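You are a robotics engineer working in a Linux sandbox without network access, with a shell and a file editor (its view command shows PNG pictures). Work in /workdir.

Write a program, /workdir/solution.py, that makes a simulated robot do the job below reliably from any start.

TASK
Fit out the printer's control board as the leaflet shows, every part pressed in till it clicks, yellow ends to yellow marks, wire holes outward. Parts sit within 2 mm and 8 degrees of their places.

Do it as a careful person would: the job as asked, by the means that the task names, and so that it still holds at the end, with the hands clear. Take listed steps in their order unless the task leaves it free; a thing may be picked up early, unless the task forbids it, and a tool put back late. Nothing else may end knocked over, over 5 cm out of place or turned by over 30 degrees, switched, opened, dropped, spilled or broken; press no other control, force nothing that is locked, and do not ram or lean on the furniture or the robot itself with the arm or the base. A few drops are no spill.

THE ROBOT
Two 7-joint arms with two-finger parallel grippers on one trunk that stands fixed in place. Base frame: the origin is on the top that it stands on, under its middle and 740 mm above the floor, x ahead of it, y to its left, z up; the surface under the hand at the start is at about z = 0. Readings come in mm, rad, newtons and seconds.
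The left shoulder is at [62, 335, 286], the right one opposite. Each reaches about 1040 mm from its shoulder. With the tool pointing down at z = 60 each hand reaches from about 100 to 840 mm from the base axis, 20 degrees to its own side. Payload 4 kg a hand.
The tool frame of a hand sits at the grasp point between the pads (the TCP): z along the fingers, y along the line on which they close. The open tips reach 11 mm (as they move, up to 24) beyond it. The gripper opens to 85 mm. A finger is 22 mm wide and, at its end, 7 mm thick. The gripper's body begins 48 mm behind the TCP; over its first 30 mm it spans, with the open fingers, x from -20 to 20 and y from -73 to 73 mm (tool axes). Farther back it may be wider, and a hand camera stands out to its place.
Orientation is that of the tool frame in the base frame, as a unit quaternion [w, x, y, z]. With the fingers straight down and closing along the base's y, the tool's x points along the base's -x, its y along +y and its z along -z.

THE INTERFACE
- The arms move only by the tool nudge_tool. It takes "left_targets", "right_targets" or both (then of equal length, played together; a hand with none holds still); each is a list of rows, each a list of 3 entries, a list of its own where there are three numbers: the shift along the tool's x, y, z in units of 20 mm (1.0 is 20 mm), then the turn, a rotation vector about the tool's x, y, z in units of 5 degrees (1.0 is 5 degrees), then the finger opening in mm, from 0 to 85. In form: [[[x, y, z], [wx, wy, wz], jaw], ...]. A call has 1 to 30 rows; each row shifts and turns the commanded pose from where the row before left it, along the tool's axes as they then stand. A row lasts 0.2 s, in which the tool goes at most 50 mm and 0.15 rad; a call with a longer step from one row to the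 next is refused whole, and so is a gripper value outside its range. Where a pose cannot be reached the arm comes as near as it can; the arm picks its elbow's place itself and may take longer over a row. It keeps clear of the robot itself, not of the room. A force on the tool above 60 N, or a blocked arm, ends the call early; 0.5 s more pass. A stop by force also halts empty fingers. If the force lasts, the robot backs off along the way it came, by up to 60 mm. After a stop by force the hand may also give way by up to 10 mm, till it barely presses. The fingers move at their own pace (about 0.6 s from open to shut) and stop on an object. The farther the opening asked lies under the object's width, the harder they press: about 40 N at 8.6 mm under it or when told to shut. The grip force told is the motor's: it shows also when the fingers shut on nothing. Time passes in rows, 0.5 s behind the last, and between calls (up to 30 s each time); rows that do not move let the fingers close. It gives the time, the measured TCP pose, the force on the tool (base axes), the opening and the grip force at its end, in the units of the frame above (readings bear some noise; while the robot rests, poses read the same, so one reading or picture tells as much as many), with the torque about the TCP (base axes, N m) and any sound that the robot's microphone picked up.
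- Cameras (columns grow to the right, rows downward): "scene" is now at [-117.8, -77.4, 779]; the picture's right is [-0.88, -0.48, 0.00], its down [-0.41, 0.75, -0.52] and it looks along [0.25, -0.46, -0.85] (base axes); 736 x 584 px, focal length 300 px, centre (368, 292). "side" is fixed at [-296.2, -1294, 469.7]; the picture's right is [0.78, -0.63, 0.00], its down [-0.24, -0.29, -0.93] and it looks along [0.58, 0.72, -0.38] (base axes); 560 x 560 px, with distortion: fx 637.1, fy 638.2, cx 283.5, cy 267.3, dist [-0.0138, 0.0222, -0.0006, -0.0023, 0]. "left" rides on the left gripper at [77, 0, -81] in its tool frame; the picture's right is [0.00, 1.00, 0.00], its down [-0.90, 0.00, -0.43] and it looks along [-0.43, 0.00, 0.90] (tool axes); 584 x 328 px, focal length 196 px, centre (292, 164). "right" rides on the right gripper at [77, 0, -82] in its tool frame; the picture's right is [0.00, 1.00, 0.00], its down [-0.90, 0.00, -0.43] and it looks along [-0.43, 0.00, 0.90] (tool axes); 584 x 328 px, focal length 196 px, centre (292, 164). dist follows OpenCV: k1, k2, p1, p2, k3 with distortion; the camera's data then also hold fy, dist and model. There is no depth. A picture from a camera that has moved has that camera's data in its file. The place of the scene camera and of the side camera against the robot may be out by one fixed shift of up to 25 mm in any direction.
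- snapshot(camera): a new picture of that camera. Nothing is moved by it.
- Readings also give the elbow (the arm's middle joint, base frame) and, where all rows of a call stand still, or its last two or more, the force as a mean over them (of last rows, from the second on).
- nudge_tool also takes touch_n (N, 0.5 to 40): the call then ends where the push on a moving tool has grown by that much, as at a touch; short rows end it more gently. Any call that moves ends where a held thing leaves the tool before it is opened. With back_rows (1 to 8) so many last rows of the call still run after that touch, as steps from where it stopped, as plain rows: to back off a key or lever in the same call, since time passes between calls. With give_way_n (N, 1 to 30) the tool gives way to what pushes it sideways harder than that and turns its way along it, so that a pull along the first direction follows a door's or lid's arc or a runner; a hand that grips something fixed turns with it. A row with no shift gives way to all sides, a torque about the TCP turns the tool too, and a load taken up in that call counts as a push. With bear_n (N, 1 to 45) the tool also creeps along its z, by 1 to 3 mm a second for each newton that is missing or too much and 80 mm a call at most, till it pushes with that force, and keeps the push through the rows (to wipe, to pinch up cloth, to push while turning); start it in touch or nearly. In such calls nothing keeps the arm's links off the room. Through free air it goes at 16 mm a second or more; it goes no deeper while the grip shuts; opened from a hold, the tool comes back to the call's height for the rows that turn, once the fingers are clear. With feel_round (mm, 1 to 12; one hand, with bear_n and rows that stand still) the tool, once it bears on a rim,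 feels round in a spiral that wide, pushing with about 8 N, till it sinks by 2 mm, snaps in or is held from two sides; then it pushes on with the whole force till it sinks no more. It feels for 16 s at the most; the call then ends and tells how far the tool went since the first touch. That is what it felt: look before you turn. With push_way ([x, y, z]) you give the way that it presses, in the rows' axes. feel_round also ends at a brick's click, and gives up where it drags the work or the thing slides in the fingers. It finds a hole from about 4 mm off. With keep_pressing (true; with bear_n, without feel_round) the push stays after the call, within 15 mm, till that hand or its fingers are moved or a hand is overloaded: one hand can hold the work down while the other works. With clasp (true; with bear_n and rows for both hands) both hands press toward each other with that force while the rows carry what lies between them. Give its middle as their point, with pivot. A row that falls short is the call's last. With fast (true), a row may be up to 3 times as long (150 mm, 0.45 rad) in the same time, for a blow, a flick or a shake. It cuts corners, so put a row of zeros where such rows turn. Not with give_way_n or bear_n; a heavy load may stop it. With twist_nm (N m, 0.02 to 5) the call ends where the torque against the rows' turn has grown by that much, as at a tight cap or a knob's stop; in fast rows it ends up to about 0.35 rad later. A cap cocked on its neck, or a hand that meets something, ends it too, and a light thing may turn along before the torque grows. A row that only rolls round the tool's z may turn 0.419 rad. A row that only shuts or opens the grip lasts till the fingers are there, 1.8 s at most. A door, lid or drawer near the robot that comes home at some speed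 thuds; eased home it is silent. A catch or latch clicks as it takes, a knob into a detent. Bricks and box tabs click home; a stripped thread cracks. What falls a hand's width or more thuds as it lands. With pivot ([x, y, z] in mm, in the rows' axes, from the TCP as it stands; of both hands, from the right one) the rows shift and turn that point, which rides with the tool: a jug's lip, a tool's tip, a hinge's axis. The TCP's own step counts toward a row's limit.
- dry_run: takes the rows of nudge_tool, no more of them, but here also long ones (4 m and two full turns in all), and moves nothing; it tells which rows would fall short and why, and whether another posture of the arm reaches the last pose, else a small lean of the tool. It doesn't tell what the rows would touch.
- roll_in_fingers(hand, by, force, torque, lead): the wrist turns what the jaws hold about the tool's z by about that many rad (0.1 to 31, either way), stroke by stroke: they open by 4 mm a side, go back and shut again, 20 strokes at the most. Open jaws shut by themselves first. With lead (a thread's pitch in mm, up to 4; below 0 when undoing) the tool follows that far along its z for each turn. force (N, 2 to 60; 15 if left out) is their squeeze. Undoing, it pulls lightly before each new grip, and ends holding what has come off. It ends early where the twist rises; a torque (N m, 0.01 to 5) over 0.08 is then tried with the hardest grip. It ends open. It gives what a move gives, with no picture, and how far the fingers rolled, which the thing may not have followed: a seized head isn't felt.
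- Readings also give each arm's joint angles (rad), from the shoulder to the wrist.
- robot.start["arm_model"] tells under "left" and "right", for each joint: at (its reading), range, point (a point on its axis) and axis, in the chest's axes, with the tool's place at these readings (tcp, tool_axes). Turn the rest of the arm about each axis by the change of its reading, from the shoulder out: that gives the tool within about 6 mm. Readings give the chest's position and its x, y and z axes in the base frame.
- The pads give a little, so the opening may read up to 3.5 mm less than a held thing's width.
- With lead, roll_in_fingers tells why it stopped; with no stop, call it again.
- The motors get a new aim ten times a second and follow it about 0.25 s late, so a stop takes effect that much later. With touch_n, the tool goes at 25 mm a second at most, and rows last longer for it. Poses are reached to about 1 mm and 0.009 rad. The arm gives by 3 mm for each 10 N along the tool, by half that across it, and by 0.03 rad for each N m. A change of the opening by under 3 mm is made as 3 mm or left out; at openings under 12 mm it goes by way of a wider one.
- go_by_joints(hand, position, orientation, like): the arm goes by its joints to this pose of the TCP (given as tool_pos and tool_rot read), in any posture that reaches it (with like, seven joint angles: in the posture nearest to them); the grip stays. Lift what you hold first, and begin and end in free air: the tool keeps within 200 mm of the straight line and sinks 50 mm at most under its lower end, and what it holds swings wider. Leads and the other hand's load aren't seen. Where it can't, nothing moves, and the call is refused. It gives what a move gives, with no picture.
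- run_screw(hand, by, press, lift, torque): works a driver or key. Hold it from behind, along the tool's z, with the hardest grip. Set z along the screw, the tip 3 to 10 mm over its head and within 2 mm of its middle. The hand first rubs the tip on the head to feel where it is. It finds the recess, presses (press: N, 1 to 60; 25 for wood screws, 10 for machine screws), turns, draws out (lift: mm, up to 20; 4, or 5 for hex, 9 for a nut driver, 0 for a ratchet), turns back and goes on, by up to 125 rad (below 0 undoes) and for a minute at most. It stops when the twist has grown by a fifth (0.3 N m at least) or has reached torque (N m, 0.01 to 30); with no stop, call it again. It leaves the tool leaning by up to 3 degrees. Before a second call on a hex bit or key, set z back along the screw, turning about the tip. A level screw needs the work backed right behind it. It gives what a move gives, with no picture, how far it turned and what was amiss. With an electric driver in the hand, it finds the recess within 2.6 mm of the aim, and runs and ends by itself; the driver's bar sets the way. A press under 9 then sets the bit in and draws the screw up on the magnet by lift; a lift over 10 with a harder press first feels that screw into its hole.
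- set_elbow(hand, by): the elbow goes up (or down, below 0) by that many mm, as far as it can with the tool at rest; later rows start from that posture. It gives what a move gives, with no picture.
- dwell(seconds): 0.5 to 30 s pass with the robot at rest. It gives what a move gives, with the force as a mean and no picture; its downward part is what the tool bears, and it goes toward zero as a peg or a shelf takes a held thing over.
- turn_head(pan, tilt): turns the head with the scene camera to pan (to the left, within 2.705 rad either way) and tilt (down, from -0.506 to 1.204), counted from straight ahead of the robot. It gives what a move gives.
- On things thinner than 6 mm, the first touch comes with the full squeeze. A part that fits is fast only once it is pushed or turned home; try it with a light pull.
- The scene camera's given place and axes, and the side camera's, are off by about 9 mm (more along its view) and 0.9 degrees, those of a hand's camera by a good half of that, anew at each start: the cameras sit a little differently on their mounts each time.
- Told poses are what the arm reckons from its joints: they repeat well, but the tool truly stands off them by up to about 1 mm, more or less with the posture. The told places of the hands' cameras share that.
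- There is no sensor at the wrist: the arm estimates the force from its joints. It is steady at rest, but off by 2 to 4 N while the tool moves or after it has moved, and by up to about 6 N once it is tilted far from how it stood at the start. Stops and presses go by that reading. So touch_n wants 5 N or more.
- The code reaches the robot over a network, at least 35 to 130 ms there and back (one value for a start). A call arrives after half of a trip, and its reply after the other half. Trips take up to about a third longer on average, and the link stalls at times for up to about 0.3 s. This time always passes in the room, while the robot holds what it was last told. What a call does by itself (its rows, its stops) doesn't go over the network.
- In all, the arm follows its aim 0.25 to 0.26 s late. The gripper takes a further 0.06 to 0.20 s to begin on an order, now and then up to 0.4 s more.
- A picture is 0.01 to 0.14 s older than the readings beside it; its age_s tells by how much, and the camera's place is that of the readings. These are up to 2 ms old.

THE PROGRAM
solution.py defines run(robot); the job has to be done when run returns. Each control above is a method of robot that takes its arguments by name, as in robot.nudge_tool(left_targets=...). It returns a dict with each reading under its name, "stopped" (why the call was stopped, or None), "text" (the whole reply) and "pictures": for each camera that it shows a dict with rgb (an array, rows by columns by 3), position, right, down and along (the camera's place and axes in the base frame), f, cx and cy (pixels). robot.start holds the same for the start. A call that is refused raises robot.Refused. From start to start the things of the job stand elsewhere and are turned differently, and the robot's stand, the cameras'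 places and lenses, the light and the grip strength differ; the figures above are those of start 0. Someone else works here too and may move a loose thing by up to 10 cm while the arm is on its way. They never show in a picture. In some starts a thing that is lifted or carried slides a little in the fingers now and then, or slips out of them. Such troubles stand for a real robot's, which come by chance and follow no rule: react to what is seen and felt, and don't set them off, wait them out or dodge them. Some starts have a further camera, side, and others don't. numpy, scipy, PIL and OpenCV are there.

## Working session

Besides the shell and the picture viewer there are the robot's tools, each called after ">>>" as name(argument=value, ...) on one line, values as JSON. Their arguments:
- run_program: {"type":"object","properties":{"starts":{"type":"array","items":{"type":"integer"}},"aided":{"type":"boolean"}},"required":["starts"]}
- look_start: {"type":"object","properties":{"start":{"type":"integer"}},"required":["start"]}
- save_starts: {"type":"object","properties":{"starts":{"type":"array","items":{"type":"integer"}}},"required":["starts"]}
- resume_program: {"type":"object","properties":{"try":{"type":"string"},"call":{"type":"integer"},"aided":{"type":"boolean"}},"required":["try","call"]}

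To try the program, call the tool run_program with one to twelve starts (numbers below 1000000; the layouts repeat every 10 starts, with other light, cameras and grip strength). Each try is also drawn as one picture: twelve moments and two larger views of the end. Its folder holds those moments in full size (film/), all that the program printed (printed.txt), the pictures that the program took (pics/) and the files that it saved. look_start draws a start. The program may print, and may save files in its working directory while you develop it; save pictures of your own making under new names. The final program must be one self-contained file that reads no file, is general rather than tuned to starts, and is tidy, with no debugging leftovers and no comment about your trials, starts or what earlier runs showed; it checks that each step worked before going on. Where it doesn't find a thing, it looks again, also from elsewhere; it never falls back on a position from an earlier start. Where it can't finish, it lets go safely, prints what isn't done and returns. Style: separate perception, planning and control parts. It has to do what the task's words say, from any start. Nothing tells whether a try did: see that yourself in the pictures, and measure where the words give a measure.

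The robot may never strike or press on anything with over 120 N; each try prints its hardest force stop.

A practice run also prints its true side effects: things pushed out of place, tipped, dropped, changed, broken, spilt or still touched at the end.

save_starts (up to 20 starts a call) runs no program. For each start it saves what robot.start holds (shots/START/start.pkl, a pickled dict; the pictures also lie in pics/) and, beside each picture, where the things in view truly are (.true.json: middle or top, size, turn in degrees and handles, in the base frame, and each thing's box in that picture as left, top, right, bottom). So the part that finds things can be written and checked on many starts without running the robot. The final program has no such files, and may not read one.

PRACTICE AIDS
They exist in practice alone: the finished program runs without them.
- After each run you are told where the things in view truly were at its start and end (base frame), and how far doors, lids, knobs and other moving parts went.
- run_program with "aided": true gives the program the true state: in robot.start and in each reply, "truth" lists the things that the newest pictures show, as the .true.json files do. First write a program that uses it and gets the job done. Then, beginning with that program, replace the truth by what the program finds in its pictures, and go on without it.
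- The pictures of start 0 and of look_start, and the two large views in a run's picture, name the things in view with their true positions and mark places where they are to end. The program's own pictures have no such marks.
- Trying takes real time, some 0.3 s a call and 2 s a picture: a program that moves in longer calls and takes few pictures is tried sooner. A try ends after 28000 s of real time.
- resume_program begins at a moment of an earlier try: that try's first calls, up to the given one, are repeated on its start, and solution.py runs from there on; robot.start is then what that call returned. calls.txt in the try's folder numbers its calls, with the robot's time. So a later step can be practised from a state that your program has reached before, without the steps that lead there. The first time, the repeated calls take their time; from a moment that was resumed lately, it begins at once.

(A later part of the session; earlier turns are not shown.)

```bash
cd /workdir && cat src/f_plan.py src/g_grasp.py
```

```text
# ======================================================================================
# Planning: the arms, the room they move in, and ways through it
# ======================================================================================

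HANDS = ('left', 'right')
PAD_WIDTH, PAD_LENGTH, PAD_THICK = 22.0, 37.5, 7.0
CLUTTER_TOP = 62.0


def finger_balls(gap):
    """One finger with its links as balls (x, y, z, radius) in the tool frame."""
    y, z = gap / 2, tip_reach(gap)
    across = np.linspace(-11, 11, 7)
    balls = [(x, y + dy, z, 0) for x in across for dy in (0.8, PAD_THICK)]
    balls += [(x, y + dy, z - back, 0) for x in (-11, 11) for dy in (0.8, PAD_THICK) for back in (5, 10, 16, 23, 30, 37)]
    for side in (-1, 1):
        balls += [(5 * side, y + 7, z - 24, 6), (6 * side, y + 11, z - 34, 7), (12 * side, y + 7.5, z - 46, 8),
                  (9 * side, y + 25, z - 51, 8), (9 * side, 52 + y / 4, -62, 11), (9 * side, 50, -85, 14)]
    return np.array(balls)


def hand_balls(gap):
    finger = finger_balls(gap)
    body = [(0, y, -69, 22) for y in (-24, 0, 24)] + [(0, 0, z, 43) for z in (-112, -145)]
    body += [(x, y, z, 13) for x, z in ((88, -84), (68, -95)) for y in (-11, 11)] + [(48, 0, -112, 16)]
    body += [(52, y, -166, 22) for y in (-26, 0, 26)] + [(0, 0, z, 45) for z in (-185, -225, -265, -309)]
    return np.vstack([finger, finger * (1, -1, 1, 1), body])


def placed(balls, at):
    """Balls carried by one pose or by a stack of poses."""
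    centres = balls[:, :3] @ np.swapaxes(at[..., :3, :3], -1, -2) + at[..., None, :3, 3]
    return np.concatenate([centres, np.broadcast_to(balls[:, 3:], centres.shape[:-1] + (1,))], -1)


class Solids:
    """Turned boxes, for asking how far balls keep clear of them."""

    def __init__(self, items=()):
        self.items = list(items)
        self.to_box = np.array([inverse(at) for at, _ in self.items], np.float32).reshape(-1, 4, 4)
        self.half = np.array([half for _, half in self.items], np.float32).reshape(-1, 3)

    def __add__(self, other):
        return Solids(self.items + other.items)

    @staticmethod
    def block(low, high, at=np.eye(4)):
        low, high = np.asarray(low, float), np.asarray(high, float)
        return Solids([(at @ shift((low + high) / 2), (high - low) / 2)])

    @staticmethod
    def of(shape, at):
        return Solids((at @ shift((low + high) / 2), (high - low) / 2)
                      for low, high in zip(shape.low, shape.high) if min(high - low) > 0.8)

    def corners(self):
        return np.array([apply(at, (2 * CORNER_BITS - 1) * half) for at, half in self.items]).reshape(-1, 8, 3)

    def near(self, point, distance):
        if not self.items:
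            return self
        return Solids(itertools.compress(self.items, self._distances(np.array([point]), slice(None))[0] < distance))

    def _distances(self, points, which):
        to_box = self.to_box[which]
        local = (points.astype(np.float32) @ to_box[:, :3, :3].reshape(-1, 3).T).reshape(len(points), -1, 3)
        out = np.abs(local + to_box[:, :3, 3]) - self.half[which]
        x, y, z = np.moveaxis(out, -1, 0)
        inside = np.minimum(np.maximum(np.maximum(x, y), z), 0)
        return np.sqrt(np.maximum(x, 0) ** 2 + np.maximum(y, 0) ** 2 + np.maximum(z, 0) ** 2) + inside

    def clearance(self, balls, enough=40.0):
        """For each ball the gap to the nearest box, up to `enough`."""
        flat = balls.reshape(-1, 4)
        out = np.full(len(flat), enough)
        if self.items and len(flat):
            middle = (flat[:, :3].min(0) + flat[:, :3].max(0)) / 2
            span = (np.linalg.norm(flat[:, :3] - middle, axis=1) + flat[:, 3]).max()
            near = self._distances(middle[None], slice(None))[0] < span + enough
            for i in range(0, len(flat) if near.any() else 0, 4000):
                part = flat[i:i + 4000]
                out[i:i + 4000] = np.minimum(self._distances(part[:, :3], near).min(1) - part[:, 3], enough)
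        return out.reshape(balls.shape[:-1])


def ball_gaps(a, b):
    """Least gap between the sets of balls a[..., n, 4] and b[..., m, 4]."""
    d = a[..., :, None, :3] - b[..., None, :, :3]
    return (np.sqrt((d * d).sum(-1)) - a[..., :, None, 3] - b[..., None, :, 3]).min((-1, -2))


class Chain:
    """Kinematics of one arm, from the robot's own model of it."""

    SWIVELS = np.radians([-70, -50, -32, -15, 0, 15, 32, 50, 70])

    def __init__(self, model, chest):
        points = np.vstack([model['point'], model['tcp']]).astype(float)
        axes, tool = np.array(model['axis'], float), np.array(model['tool_axes']).T
        for i, angle in enumerate(model['at']):
            rot = Rotation.from_rotvec(-unit(axes[i]) * angle).as_matrix()
            points[i + 1:] = (points[i + 1:] - points[i]) @ rot.T + points[i]
            axes[i + 1:], tool = axes[i + 1:] @ rot.T, rot @ tool
        self.points, self.axes, self.tool = points + chest, np.round(axes), np.round(tool)
        self.limits = np.array(model['range'])
        self.shoulder = np.r_[self.points[0, :2], self.points[1, 2]]
        self.upper, self.fore, self.wrist = np.diff(self.points[1::2, 2])
        self.column = np.array([(*self.shoulder[:2], z, 47) for z in range(0, 150, 21)]
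                               + [(*self.shoulder[:2], z, 58) for z in (185, 235, 286)], float)
        self._cross = [np.cross(np.eye(3), axis) for axis in self.axes]

    def forward(self, q):
        """Joint points, joint axes and tool poses for a stack of postures."""
        q = np.atleast_2d(q)
        rot, points, axes = np.tile(np.eye(3), (len(q), 1, 1)), [np.tile(self.points[0], (len(q), 1))], []
        for i, k in enumerate(self._cross):
            axes.append(rot @ self.axes[i])
            rot = rot @ (np.eye(3) + np.sin(q[:, i, None, None]) * k + (1 - np.cos(q[:, i, None, None])) * (k @ k))
            points.append(points[-1] + rot @ (self.points[i + 1] - self.points[i]))
        tools = np.tile(np.eye(4), (len(q), 1, 1))
        tools[:, :3, :3], tools[:, :3, 3] = rot @ self.tool, points[-1]
        return np.stack(points, 1), np.stack(axes, 1), tools

    def refine(self, q, goal, rounds=3):
        """Nearby postures that reach the goal, and which of them do."""
        q = np.atleast_2d(q)
        for i in range(rounds + 1):
            points, axes, tools = self.forward(q)
            spin = goal[..., :3, :3] @ np.swapaxes(tools[:, :3, :3], 1, 2)
            miss = np.c_[(goal[..., :3, 3] - points[:, 7]) / 300, Rotation.from_matrix(spin).as_rotvec()]
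            if i < rounds:
                j = np.concatenate([np.cross(axes, points[:, 7:] - points[:, :7]) / 300, axes], 2)
                q = q + (j @ np.linalg.solve(np.swapaxes(j, 1, 2) @ j + 1e-4 * np.eye(6), miss[..., None]))[..., 0]
        return q, np.abs(miss).max(1) < 0.004

    def slack(self, q):
        """Distance of each posture from the nearest joint limit, or from a stretched elbow."""
        return np.minimum(np.minimum(q - self.limits[:, 0], self.limits[:, 1] - q).min(-1), q[..., 3] - 0.2)

    def wrist_slack(self, tools):
        """How far the wrist stays inside its range of distances from the shoulder."""
        d = np.linalg.norm(tools[..., :3, 3] - self.wrist * tools[..., :3, 2] - self.shoulder, axis=-1)
        return np.minimum(d - 264, self.upper + self.fore - 12 - d)

    def in_range(self, points):
        return np.abs(np.linalg.norm(points[:, :2] - self.shoulder[:2], axis=1) - 410) < 290

    def postures(self, goal):
        """Elbow-up postures for a tool pose."""
        if self.wrist_slack(goal) < 0:
            return np.zeros((0, 7))
        line = goal[:3, 3] - self.wrist * goal[:3, 2] - self.shoulder
        d, n = np.linalg.norm(line), unit(line)
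        up = unit(EZ - n[2] * n)
        along = (self.upper ** 2 - self.fore ** 2 + d * d) / (2 * d)
        elbow = along * n + np.sqrt(self.upper ** 2 - along ** 2) * (
            np.cos(self.SWIVELS)[:, None] * up + np.sin(self.SWIVELS)[:, None] * np.cross(n, up))
        upper, fore = elbow / self.upper, (line - elbow) / self.fore
        hinge = np.cross(upper, fore)
        hinge /= np.linalg.norm(hinge, axis=1, keepdims=True)
        shoulder, forearm = (np.stack([np.cross(hinge, z), hinge, z], 2) for z in (upper, fore))
        wrist = np.swapaxes(forearm, 1, 2) @ goal[:3, :3] @ self.tool.T

        def zyz(m, s):
            return np.c_[np.arctan2(s * m[:, 1, 2], s * m[:, 0, 2]), s * np.arccos(np.clip(m[:, 2, 2], -1, 1)),
                         np.arctan2(s * m[:, 2, 1], -s * m[:, 2, 0])]
        bend = np.arccos((upper * fore).sum(1))
        q = np.vstack([np.c_[zyz(shoulder, a), bend, zyz(wrist, b)] for a in (1, -1) for b in (1, -1)])
        q = q * self.axes.sum(1)
        q = q[(self.slack(q) > 0) & (np.abs(q[:, 2]) < 2.0)]
        if len(q):
            q, reached = self.refine(q, goal)
            q = q[reached & (self.slack(q) > 0.05)]
        return q

    def split(self, start, goal):
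        """Postures on the straight way in joint space, between which the tool strays little."""
        q = np.linspace(start, goal, 9)
        at = self.forward(q)[0][:, 7]
        stray = np.linalg.norm(at - np.linspace(at[0], at[-1], 9), axis=1).max()
        if stray < 110 and at[:, 2].min() > at[[0, -1], 2].min() - 25 and np.abs(goal - start).max() < 2.6:
            return [goal]
        via = max(q[[4, 3, 5]], key=lambda posture: min(self.bend(posture), 0.2))
        return self.split(start, via) + self.split(via, goal)

    @staticmethod
    def bend(q):
        """How far shoulder and wrist are from straight, where a pose no longer tells the posture."""
        return np.minimum(np.abs(q[..., 1]), np.abs(q[..., 5]))

    def link_balls(self, points):
        """Upper arm and forearm as balls, for a stack of joint points."""
        balls = [np.c_[points[:, a] + s * (points[:, b] - points[:, a]), np.full(len(points), r)]
                 for a, b, s, r in [(1, 3, s, 54) for s in (.25, .42, .6, .8)] + [(1, 3, 1, 66)]
                 + [(3, 5, s, 50) for s in (.2, .4, .6, .8)] + [(3, 5, 1, 58)]]
        return np.stack(balls, 1)


class Motion:
    """Ways for one arm past the furniture, the things on the bench, the robot's body and the other arm."""

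    random = np.random.default_rng(0)

    def __init__(self, chain, furniture, clutter, other_arm, gap, load=None):
        self.chain, self.furniture, self.clutter, self.other = chain, furniture, clutter, other_arm
        hand = hand_balls(gap)
        tips = np.array([(x, s * (gap / 2 + 3.5), tip_reach(gap) - back, 8)
                         for x in (-6, 6) for s in (-1, 1) for back in (4, 16, 30)])
        self.hand = np.vstack([hand[hand[:, 3] > 7], tips] + ([] if load is None else [load]))

    def arm_room(self, q):
        """Least gap of the upper arm and forearm to anything."""
        points, _, tools = self.chain.forward(q)
        links = self.chain.link_balls(points)
        hand = placed(self.hand[self.hand[:, 2] > -250], tools)
        return np.min([self.furniture.clearance(links).min(1), (links[..., 2] - links[..., 3]).min(1) - 50,
                       ball_gaps(links, self.other), ball_gaps(links[:, 6:], self.chain.column),
                       ball_gaps(hand, links[:, :3])], axis=0)

    def hand_room(self, tools, low=False):
        """Least gap of the hand; unless it works `low`, it has to stay above all that lies on the bench."""
        hand = placed(self.hand, np.asarray(tools))
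        height = (hand[..., 2] - hand[..., 3]).min(1)
        below = np.minimum(height, self.clutter.clearance(hand).min(1)) if low else height - CLUTTER_TOP
        return np.min([self.furniture.clearance(hand).min(1), ball_gaps(hand, self.other),
                       ball_gaps(hand, self.chain.column), below], axis=0)

    def room(self, q):
        return np.minimum(self.arm_room(q), self.hand_room(self.chain.forward(q)[2]))

    def ranked(self, goal, q_now, margin=10):
        """Postures for a pose, the best first."""
        q = self.chain.postures(goal)
        if not len(q):
            return q
        room = self.arm_room(q)
        cost = (0.25 * np.abs(q - q_now).sum(1) - self.chain.forward(q)[0][:, 3, 2] / 80 - room / 40
                + 10 * np.maximum(0, 0.35 - self.chain.slack(q)) + 4 * np.maximum(0, 0.35 - self.chain.bend(q)))
        return q[np.argsort(cost)][room[np.argsort(cost)] > margin]

    def follow(self, q, tools):
        """The posture at the end of a list of tool poses, or None where the arm can't keep up."""
        out, least = [q], min(0.03, self.chain.slack(q) - 0.03)
        for tool in tools:
            q, reached = self.chain.refine(q, tool)
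            if not reached[0] or self.chain.slack(q)[0] < least or np.abs(q[0] - out[-1]).max() > 0.6:
                return None
            out.append(q[0])
        return out[-1] if self.arm_room(np.array(out[1:])).min() > 3 else None

    def line_free(self, a, b, margin=10):
        """Whether the hand can go straight from a to b, never much nearer to things than at its ends."""
        tools = np.array([a] + straight(a, b, 8))
        room = self.hand_room(tools, low=True)
        away = 2.5 * np.arange(len(tools))
        need = np.minimum(margin, np.minimum(room[0] - 1.5 + away, room[-1] - 1.5 + away[::-1]))
        return bool((room >= need).all())

    def way_out(self, tool, q):
        """A pose above the clutter that the hand reaches in a straight line, with its posture."""
        if self.hand_room([tool])[0] > 18:
            return tool, q
        ways = [EZ, unit(EZ - tool[:3, 2]), -tool[:3, 2]]
        ways += [unit(EZ + slope * turn(EZ, a)[:3, 0]) for slope in (0.5, 1.5) for a in range(0, 360, 45)]
        lengths = np.arange(10, 190, 10)
        for need in (22, 12):
            for way in ways:
                ends = np.array([shift(way * length) @ tool for length in lengths])
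                free = ends[self.hand_room(ends) > need]
                if len(free) and self.line_free(tool, free[0]):
                    end = self.follow(q, straight(tool, free[0]))
                    if end is not None:
                        return free[0], end
        return None

    def plan(self, tool, q, goal):
        """Legs from here to the goal: ('line', pose) or ('swing', postures). None if there is no way."""
        mm, degrees = apart(tool, goal)
        if mm < 160 and degrees < 50 and self.line_free(tool, goal):
            end = self.follow(q, straight(tool, goal))
            if end is not None and (self.chain.slack(end) > 0.15 or mm + degrees < 40):
                return [('line', goal)]
        leave = self.way_out(tool, q)
        for posture in self.ranked(goal, q)[:6] if leave else ():
            arrive = self.way_out(goal, posture)
            route = arrive and self.route(leave[1], arrive[1])
            if route:
                return [('line', leave[0])] * (leave[0] is not tool) + [('swing', route), ('line', goal)]
        return None

    def _open(self, a, b, needs):
        """Whether the straight way between two postures is free; less room is asked near its given ends."""
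        q = np.linspace(a, b, int(np.abs(b - a).max() / 0.06) + 2)
        need = np.min([room + 60 * np.abs(q - end).max(1) for end, room in needs] + [np.full(len(q), 25)], axis=0)
        return bool((self.room(q[::4]) >= need[::4]).all() and (self.room(q) >= need).all())

    def route(self, start, goal):
        """Postures from start to goal with free straight ways between them, or None."""
        needs = [(q, min(room, 25) - 8) for q, room in zip((start, goal), self.room(np.array([start, goal])))]
        if self._open(start, goal, needs):
            return [goal]
        trees = [[(start, None)], [(goal, None)]]
        for attempt in range(160):
            spread = 0.15 + attempt / 120
            q = start + self.random.uniform(0, 1) * (goal - start) + self.random.normal(0, spread, 7)
            if attempt < 4:
                q = (start + goal) / 2 - (0, 0.12 * (attempt + 1), 0, 0, 0, 0, 0)
            q = np.clip(q, self.chain.limits[:, 0] + 0.1, self.chain.limits[:, 1] - 0.1)
            if self.chain.slack(q) < 0.05 or self.chain.bend(q) < 0.12 or self.room(q)[0] < 28:
                continue
            links = []
            for tree in trees:
                nearest = sorted(tree, key=lambda node: np.abs(node[0] - q).sum())[:2]
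                parent = next((node for node in nearest if self._open(node[0], q, needs)), None)
                if parent is not None:
                    tree.append((q, parent))
                    links.append(parent)
            if len(links) == 2:
                halves = [[], []]
                for half, node in zip(halves, links):
                    while node is not None:
                        half.append(node[0])
                        node = node[1]
                return (halves[0][::-1] + [q] + halves[1])[1:]
        return None


# ======================================================================================
# Planning: grasps
# ======================================================================================

CELL = 0.4
ACROSS, ALONG = np.arange(-17, 17.01, CELL), np.arange(-8, 24, CELL)
BOX_EDGES = np.array([(a, b) for a in range(8) for b in range(a) if a ^ b in (1, 2, 4)])
APPROACHES = np.arange(0, 360, 4)
MOST_TILT = 70


def grip_frame(handle, approach):
    """Tool axes at the handle's middle, in the part's frame."""
    y = np.eye(3)[handle.axis]
    z = turn(y, approach)[:3, :3] @ (EX if handle.axis == 2 else -EZ)
    return pose(np.c_[np.cross(y, z), y, z], handle.middle)


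def sections(corners, near, far):
    """Outlines (x, z) of what boxes have between y = near and y = far."""
    a, b = corners[:, BOX_EDGES[:, 0]], corners[:, BOX_EDGES[:, 1]]
    run = b[..., 1] - a[..., 1]
    cuts = np.sort((np.array([near, far]) - a[..., 1:2]) / np.where(np.abs(run) < 1e-6, 1e-6, run)[..., None])
    inside = (cuts[..., 1] > 0) & (cuts[..., 0] < 1)
    points = (a[:, :, None] + np.clip(cuts, 0, 1)[..., None] * (b - a)[:, :, None])[..., ::2]
    return [cv2.convexHull(p[keep].reshape(-1, 2).astype(np.float32))[:, 0] for p, keep in zip(points, inside) if keep.any()]


class PadMap:
    """For one way of closing, maps over the pad's place: its middle line ACROSS and its tip ALONG the tool."""

    ORIGIN = np.array([ACROSS[0] - 16, ALONG[0] - 42])
    SIZE = (int((np.ptp(ALONG) + 47) / CELL), int((np.ptp(ACROSS) + 32) / CELL))
    PAD = (int(PAD_WIDTH / CELL), int(PAD_LENGTH / CELL))

    @classmethod
    def paint(cls, outlines, approach):
        image = np.zeros(cls.SIZE, np.uint8)
        rot = turn(EY, -approach)[:3:2, :3:2]
        for outline in outlines:
            points = (outline @ rot.T - cls.ORIGIN) / CELL * 8
            cv2.fillConvexPoly(image, np.rint(points).astype(np.int32), 1, cv2.LINE_8, 3)
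        return image

    @classmethod
    def _cut(cls, image):
        left, top = np.rint((np.array([ACROSS[0], ALONG[0]]) - cls.ORIGIN) / CELL).astype(int)
        return image[top:top + len(ALONG), left:left + len(ACROSS)]

    @classmethod
    def clearance(cls, outlines, approach):
        distance = cv2.distanceTransform(1 - cls.paint(outlines, approach), cv2.DIST_L2, 3) * CELL
        kernel = np.ones(cls.PAD[::-1], np.uint8)
        return np.minimum(cls._cut(cv2.erode(distance, kernel, anchor=(cls.PAD[0] // 2, cls.PAD[1] - 1))), 4.0)

    @classmethod
    def sums(cls, image):
        anchor = (cls.PAD[0] // 2, cls.PAD[1] - 1)
        return cls._cut(cv2.boxFilter(image.astype(np.float32), -1, cls.PAD, anchor=anchor, normalize=False)) * CELL ** 2


def finger_outlines(handle, corners, opening, first=0.4):
    """Outlines of the boxes (corners in the part's frame) that lie in the way of either finger."""
    corners = apply(inverse(grip_frame(handle, 0)), corners)
    near, far = handle.width / 2 + first, handle.width / 2 + opening + PAD_THICK + 0.8
    return sections(corners, near, far) + sections(corners, -far, -near)


@dataclass
class Grasp:
    """Where the tool is in the part's frame when the fingers hold it."""
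    handle: Handle
    tool: np.ndarray
    cost: float
    margins: tuple = ()

    def flipped(self):
        return Grasp(self.handle, self.tool @ turn(EZ, 180), self.cost, self.margins)


@functools.lru_cache(maxsize=None)
def hold_cost(kind, handle, approach):
    """How poorly the pads would hold, for each of their places."""
    frame = inverse(grip_frame(handle, 0))
    face = sections(apply(frame, np.where(CORNER_BITS, handle.high, handle.low))[None], -1, 1)
    image = PadMap.paint(face, approach)
    area = PadMap.sums(image)
    own = PadMap.clearance(finger_outlines(handle, kind.shape.corners, 3), approach)
    cost = 60 / (area + 1) + 0.02 * np.abs(ACROSS) + margin_cost(own + 0.3)
    return np.where(area > 9, cost, np.inf).astype(np.float16)


def margin_cost(margin):
    return np.where(margin > 0.5, 1.5 * np.maximum(2.2 - margin, 0) ** 2 - 0.05 * margin + 0.2, np.inf)


def tilt_of(tool):
    return np.degrees(np.arccos(np.clip(-tool[..., 2, 2], -1, 1)))


def grasps(kind, ends, seating=False):
    """The grasps that suit a part at all of the ends, best first. An end is (pose, solids, opening)."""
    found = []
    for handle in kind.handles:
        lever = np.linalg.norm((handle.middle - kind.weight_at)[:2])
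        if seating and lever > 20:
            continue
        tilts = np.array([[tilt_of(at @ grip_frame(handle, a)) for a in APPROACHES] for at, _, _ in ends])
        usable = np.flatnonzero(tilts.max(0) <= MOST_TILT)
        if not len(usable):
            continue
        outlines = [finger_outlines(handle, apply(inverse(at), solids.near(apply(at, handle.middle), 60).corners()), opening, -0.5)
                    for at, solids, opening in ends]
        for i in usable:
            margins = [PadMap.clearance(o, APPROACHES[i]) for o in outlines]
            cost = hold_cost(kind, handle, APPROACHES[i]) + sum(margin_cost(m) for m in margins)
            row, column = np.unravel_index(cost.argmin(), cost.shape)
            if np.isfinite(cost[row, column]):
                tool = grip_frame(handle, APPROACHES[i]) @ shift(ACROSS[column], 0, ALONG[row] - tip_reach(handle.width))
                found.append(Grasp(handle, tool, cost[row, column] + lever / 80 + ((tilts[:, i] / 60) ** 2).sum(),
                                   tuple(m[row, column] for m in margins)))
    return sorted(found, key=lambda grasp: grasp.cost)
```

```bash
cd /workdir && cat src/g_moves.py src/h_control.py dev/load.py
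```

```text
# ======================================================================================
# Planning: moves that take a part from where it lies to its seat
# ======================================================================================

PICK_OPENING, RELEASE_OPENING = 6.0, 2.5
EXTRA_MOVE = 3.0
YAWS = np.array([turn(EZ, a) for a in range(0, 360, 15)])


@dataclass(eq=False)
class Part:
    kind: Kind
    pose: np.ndarray
    seat: Seat = None
    doubt: float = 6.0

    @property
    def centre(self):
        return apply(self.pose, self.kind.middle)

    def solids(self):
        shape = self.kind.shape
        if self.seat or self.kind is BRIDGE:
            return Solids.of(shape, self.pose)
        return Solids.block(shape.outline[0] - self.doubt, shape.outline[-1] + self.doubt, self.pose)


@dataclass
class Bench:
    """All that is known of the bench: tall furniture, low fixtures, the board, the parts and bare spots."""
    furniture: Solids = field(default_factory=Solids)
    fixtures: Solids = field(default_factory=Solids)
    board: np.ndarray = None
    parts: list = field(default_factory=list)
    spots: np.ndarray = None

    def clutter(self, without=None):
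        solids = self.fixtures + (Solids() if self.board is None else Solids.of(BOARD, self.board))
        return Solids(solids.items + [item for part in self.parts if part is not without for item in part.solids().items])


@dataclass
class Move:
    """One pick and place: the part goes from `start` to `end`, into the seat if one is given."""
    hand: str
    grasp: Grasp
    start: np.ndarray
    end: np.ndarray
    cost: float
    seat: Seat = None
    opening: float = PICK_OPENING


def bench_top(at):
    """The top near a pose. The finger tips may come closer to it than to other things."""
    return Solids.block((-160, -160, -30), (160, 160, -1.1), shift(at[0, 3], at[1, 3], 0))


def hover_over(tools):
    return shift(0, 0, 10) @ tools @ shift(0, 0, -26)


def body_balls(gap):
    balls = hand_balls(gap)
    return balls[balls[:, 3] > 0]


def clears_top(tool, gap):
    balls = placed(body_balls(gap), tool)
    return (balls[:, 2] - balls[:, 3]).min() > 4


def both_ways(found):
    return [grasp for one in found for grasp in (one, one.flipped())]


@functools.lru_cache(maxsize=None)
def turnovers(kind, first, second):
    """Grasps that take a part from one of its rests to another, on the open bench."""
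    rests = kind.steady_rests[first], kind.steady_rests[second]
    found = grasps(kind, [(rest, bench_top(rest), PICK_OPENING) for rest in rests])
    return [g for g in both_ways(found) if all(clears_top(rest @ g.tool, g.handle.width + 12) for rest in rests)]


class MovePlanner:
    """Finds the next move of one part: into its seat, or to a spot where it can be taken better."""

    def __init__(self, bench, motions, part, seat, shunned=()):
        self.bench, self.motions, self.part, self.seat, self.kind = bench, motions, part, seat, part.kind
        self.clutter = bench.clutter(without=part)
        self.shunned = shunned
        self.goals = [bench.board @ seat.pose @ turn(EZ, a) for a in (0, 180)[:1 + self.kind.reversible]]

    def strain(self, hand, tools, gap):
        """For tool poses, a cost that grows as the hand gets cramped; infinite where it doesn't fit."""
        motion, out = self.motions[hand], np.full(len(tools), np.inf)
        slack = np.minimum(motion.chain.wrist_slack(tools), motion.chain.wrist_slack(hover_over(tools)))
        keep = np.flatnonzero(slack > 0)
        if len(keep):
            body = body_balls(gap)
            balls = np.concatenate([placed(body, tools[keep]), placed(body[body[:, 3] > 10], hover_over(tools[keep]))], 1)
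            low = np.minimum(self.clutter.clearance(balls, 12).min(1), (balls[..., 2] - balls[..., 3]).min(1))
            tall = np.minimum(self.bench.furniture.clearance(balls).min(1), ball_gaps(balls, motion.other))
            tall = np.minimum(tall, ball_gaps(balls, motion.chain.column))
            cost = sum(np.maximum(1 - room / ample, 0) ** 2 for room, ample in ((low, 8), (tall, 35), (slack[keep], 30)))
            out[keep] = np.where((low > 1.5) & (tall > 7), 2 * cost, np.inf)
        return out

    def reaches(self, hand, tool):
        motion = self.motions[hand]
        return all(len(motion.ranked(at, np.zeros(7))) for at in (tool, hover_over(tool)))

    def _rate(self, hand, found, at, opening):
        tools = np.array([at @ grasp.tool for grasp in found]).reshape(-1, 4, 4)
        widths = np.array([grasp.handle.width for grasp in found])
        costs = np.zeros(len(found))
        for width in set(widths):
            costs[widths == width] = self.strain(hand, tools[widths == width], width + 2 * opening)
        for other_hand, tool in self.shunned:
            if other_hand == hand:
                costs += [3.0 * (apart(tool, t)[0] < 15 and apart(tool, t)[1] < 12) for t in tools]
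        return costs

    def _options(self, found, ends, hands=HANDS, count=5):
        """The best few (cost, hand, grasp) that fit at all the ends (pose, opening)."""
        rated = []
        for hand in hands:
            costs = np.array([grasp.cost for grasp in found]) + sum(self._rate(hand, found, *end) for end in ends)
            rated += [(cost, hand, grasp) for cost, grasp in zip(costs, found) if np.isfinite(cost)]
        rated.sort(key=lambda option: option[0])
        usable = (o for o in rated if all(self.reaches(o[1], at @ o[2].tool) for at, _ in ends))
        return list(itertools.islice(usable, count))

    def _here(self, opening):
        return self.part.pose, self.clutter + bench_top(self.part.pose), opening

    def _direct(self, opening):
        moves = []
        for goal in self.goals:
            found = both_ways(grasps(self.kind, [self._here(opening), (goal, self.clutter, RELEASE_OPENING)], seating=True))
            for cost, hand, grasp in self._options(found, [(self.part.pose, opening), (goal, RELEASE_OPENING)], count=1):
                moves.append(Move(hand, grasp, self.part.pose, goal, cost, self.seat, opening))
        return min(moves, key=lambda move: move.cost, default=None)

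    def _onward(self):
        """For each steady rest the best ways on from it: (cost to the end, hand, grasp)."""
        rests = self.kind.steady_rests
        ways = [[] for _ in rests]
        for rest, out in zip(rests, ways):
            for goal in self.goals:
                found = grasps(self.kind, [(rest, bench_top(rest), PICK_OPENING), (goal, self.clutter, RELEASE_OPENING)], seating=True)
                found = [g for g in both_ways(found) if clears_top(rest @ g.tool, g.handle.width + 12)]
                for hand in HANDS:
                    out += self._options(found, [(goal, RELEASE_OPENING)], [hand], 3)
        finish = [min(out, key=lambda way: way[0], default=None) for out in ways]
        for first, second in itertools.product(range(len(rests)), repeat=2):
            if finish[second]:
                cost, hand, _ = finish[second]
                ways[first] += [(cost + EXTRA_MOVE + g.cost, hand, g) for g in turnovers(self.kind, first, second)[:3]]
        return [sorted(out, key=lambda way: way[0])[:7] for out in ways]

    def _spots(self):
        spots = np.c_[self.bench.spots, np.zeros((len(self.bench.spots), 2))]
        room = (self.clutter + self.bench.furniture).clearance(spots + (0, 0, 8, 0), 150)
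        spots = spots[room > (40 if self.kind is not BRIDGE else 30), :3]
        return spots[np.argsort(np.linalg.norm(spots - self.bench.board[:3, 3], axis=1))]

    def _set_down(self, hand, grasp, rest, ways):
        """The best (cost, pose) for laying the part down so that one of the ways on can follow."""
        spots = self._spots[self.motions[hand].chain.in_range(self._spots)]
        spots = spots[np.unique(np.geomspace(1, len(spots), 36).astype(int) - 1)] if len(spots) else spots
        poses = np.array([shift(spot) @ YAWS @ rest for spot in spots]).reshape(-1, 4, 4)
        if not len(poses):
            return None
        room = (self.clutter + self.bench.furniture).clearance(placed(self.kind.balls(), poses)).min(1)
        cost = np.where(room > 14, np.linalg.norm(poses[:, :2, 3] - self.bench.board[:2, 3], axis=1) / 800, np.inf)
        cost += self.strain(hand, poses @ grasp.tool, grasp.handle.width + 2 * PICK_OPENING)
        poses, cost = poses[np.isfinite(cost)], cost[np.isfinite(cost)]
        best = None
        for onward, next_hand, next_grasp in ways:
            if best and onward + cost.min() > best[0] - 0.2:
                break
            total = cost + onward + sum(self.strain(next_hand, turned @ next_grasp.tool, next_grasp.handle.width + 12) / 2
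                                        for turned in (poses @ shift(-3, -3, 0), poses @ shift(3, 3, 0)))
            for i in np.argsort(total)[:8]:
                if total[i] < (best[0] if best else np.inf) and self.reaches(hand, poses[i] @ grasp.tool) \
                        and self.reaches(next_hand, poses[i] @ next_grasp.tool):
                    best = total[i], poses[i]
        return best

    def _staged(self, opening, to_beat):
        firsts, best = [], None
        for rest, ways in zip(self.kind.steady_rests, self._onward):
            if ways and EXTRA_MOVE + ways[0][0] < to_beat:
                found = both_ways(grasps(self.kind, [self._here(opening), (rest, bench_top(rest), PICK_OPENING)]))
                found = [g for g in found if clears_top(rest @ g.tool, g.handle.width + 12)]
                for hand in HANDS:
                    firsts += [(EXTRA_MOVE + cost, hand, grasp, rest, ways)
                               for cost, _, grasp in self._options(found, [(self.part.pose, opening)], [hand], 2)]
        for cost, hand, grasp, rest, ways in sorted(firsts, key=lambda first: first[0] + first[4][0][0]):
            if cost + ways[0][0] > (best.cost - 0.6 if best else to_beat):
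                break
            place = self._set_down(hand, grasp, rest, ways)
            if place and cost + place[0] < (best.cost if best else to_beat):
                best = Move(hand, grasp, self.part.pose, place[1], cost + place[0], None, opening)
        return best

    def next_move(self):
        for opening in (PICK_OPENING, 2.5):
            direct = self._direct(opening)
            if direct and direct.cost < EXTRA_MOVE + 1:
                return direct
            move = self._staged(opening, direct.cost if direct else np.inf) or direct
            if move:
                return move
        return None


# ======================================================================================
# Control: moving an arm
# ======================================================================================

class Trouble(Exception):
    """A step did not go as planned."""


class Arm:
    """One arm: its readings, its camera and its plain moves."""

    def __init__(self, robot, readings, hand):
        self.robot, self.readings, self.hand = robot, readings, hand
        self.chain = Chain(robot.start['arm_model'][hand], np.array(readings['chest position']))
        self.jaw = min(85.0, self.gap)
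        self.load = None
        self.camera = HandCamera(hand)
        self.reading_offsets = []

    def _reading(self, name):
        return np.array(self.readings[f'{self.hand}_{name}'], float)

    @property
    def tool(self):
        w, x, y, z = self._reading('tool_rot')
        return pose(Rotation.from_quat([x, y, z, w]).as_matrix(), self._reading('tool_pos'))

    @property
    def joints(self):
        return self._reading('joint angles')

    @property
    def gap(self):
        return float(self._reading('finger_gap'))

    @property
    def force(self):
        return self._reading('wrist_force')

    def balls(self):
        """The whole arm as balls."""
        hand = hand_balls(self.gap)
        links = self.chain.link_balls(self.chain.forward(self.joints)[0])[0]
        return np.vstack([self.chain.column, links, placed(hand[hand[:, 3] > 7], self.tool)])

    def _call(self, control, **arguments):
        try:
            reply = getattr(self.robot, control)(**arguments)
        except self.robot.Refused as refusal:
            raise Trouble(f'{control} was refused: {refusal}') from None
        self.readings.update(reply)
        return reply

    def run_rows(self, steps, **options):
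        """Steps are poses, each relative to the one before."""
        rows = [[(v[:3] / 20).tolist(), (np.degrees(v[3:]) / 5).tolist(), float(self.jaw)] for v in map(untwist, steps)]
        return self._call('nudge_tool', **{f'{self.hand}_targets': rows}, **options)

    def follow(self, tools, **options):
        """Goes through the poses, one row each."""
        for i in range(0, len(tools), 30):
            part = [tools[i - 1] if i else self.tool] + list(tools[i:i + 30])
            reply = self.run_rows([inverse(a) @ b for a, b in zip(part, part[1:])], **options)
            if reply['stopped']:
                break
        return reply

    def line(self, goal, step=45.0, **options):
        return self.follow(straight(self.tool, goal, step), **options)

    def settle_at(self, goal, within=0.12):
        """Takes out what is left of the way to a pose."""
        for _ in range(3):
            mm, degrees = apart(self.tool, goal)
            if mm < within and degrees < 2 * within:
                break
            self.line(goal, 10)

    def swing(self, postures):
        """Goes through the postures by the joints, in steps short enough to be taken straight."""
        for goal in postures:
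            for q in self.chain.split(self.joints, goal):
                reply = self._go_by_joints(q)
                if reply['stopped'] or np.abs(self.joints - q).max() > 0.45:
                    raise Trouble(f'the {self.hand} arm did not get to its posture: {reply["stopped"]}')

    def _go_by_joints(self, q):
        """Where the robot refuses this, the tool is led along the same way row by row."""
        tools = self.chain.forward(np.linspace(self.joints, q, 9)[1:])[2]
        x, y, z, w = Rotation.from_matrix(tools[-1, :3, :3]).as_quat().tolist()
        try:
            return self._call('go_by_joints', hand=self.hand, position=tools[-1, :3, 3].tolist(),
                              orientation=[w, x, y, z], like=q.tolist())
        except Trouble:
            return self.follow([tool for a, b in zip([self.tool, *tools], tools) for tool in straight(a, b)])

    def open_to(self, gap, rows=2):
        self.jaw = float(np.clip(gap, 0, 85))
        return self.run_rows([np.eye(4)] * rows)

    def look(self):
        """A new picture; the camera's told pose is the finer reading of where the hand is."""
        picture = self.robot.snapshot(camera=self.hand)['pictures'][self.hand]
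        left, _, right = np.linalg.svd(np.c_[picture['right'], picture['down'], picture['along']])
        tool = pose(left @ right, picture['position']) @ inverse(CAMERA_MOUNT)
        self.reading_offsets.append(self.tool[:3, 3] - tool[:3, 3])
        tool = shift(np.median(self.reading_offsets, axis=0)) @ tool
        return self.camera.view(picture, tool, self.gap)
import os
os.environ["OMP_NUM_THREADS"]=os.environ["OPENBLAS_NUM_THREADS"]="1"
"""executes the src files in one namespace (development)"""
import glob,pickle,os,time
def _load(g,upto='z'):
    for f in sorted(glob.glob('/workdir/src/*.py')):
        if os.path.basename(f)[0]<=upto: exec(compile(open(f).read(),f,'exec'),g)
_load(globals())
np.set_printoptions(precision=2,suppress=True,linewidth=170)
_a=np.radians(25.5)
NOM=pose(np.array([[0,1,0],[-np.cos(_a),0,-np.sin(_a)],[-np.sin(_a),0,np.cos(_a)]]).T,(77,0,-81.5))
def shots(run,tags=None):
    D=[pickle.load(open(f,'rb')) for f in sorted(glob.glob(f'/workdir/runs/{run}*/shot*.pkl'))]
    return [d for d in D if tags is None or d['tag'] in tags.split(',')]
def told(d):
    u,_,v=np.linalg.svd(np.c_[d['right'],d['down'],d['along']]); return pose(u@v,d['position'])
def mkview(d,corr=np.eye(4),blur=.6,grey=None):
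    rgb=d['rgb'].astype('f')
    if grey is None:
        hsv=cv2.cvtColor(d['rgb'],cv2.COLOR_RGB2HSV)[:190]; m=(hsv[...,1]<45)&(hsv[...,2]>60)&(hsv[...,2]<170)
        grey=np.median(rgb[:190][m],0)
    free=np.ones(rgb.shape[:2],'f');free[190:]=0
    T=told(d)
    return View(rgb/np.float32(grey),T@corr,d['f'],np.array([d['cx']-.5,d['cy']-.5]),blur,T@inverse(NOM),d['state'][d['hand']+'_finger_gap'],d['hand'],free)
def show(cs,out,scale=4,cols=2,size=None):
    ims=[]
    for c in cs:
        im=np.hstack([c.image,c.drawn,1+c.left*c.trust[...,None]*1.5]);s=scale if size is None else size/c.image.shape[0]
        ims.append(cv2.resize((np.clip(im/2.2,0,1)**.8*255).astype('u1')[...,::-1],None,fx=s,fy=s,interpolation=cv2.INTER_CUBIC))
    tile(ims,out,cols)
def tile(ims,out,cols):
    h=max(i.shape[0] for i in ims);w=max(i.shape[1] for i in ims);rows=(len(ims)+cols-1)//cols
    M=np.zeros((rows*h,cols*w,3),np.uint8)
    for k,i in enumerate(ims): M[k//cols*h:k//cols*h+i.shape[0],k%cols*w:k%cols*w+i.shape[1]]=i
    cv2.imwrite('/workdir/pics/'+out,M)
```

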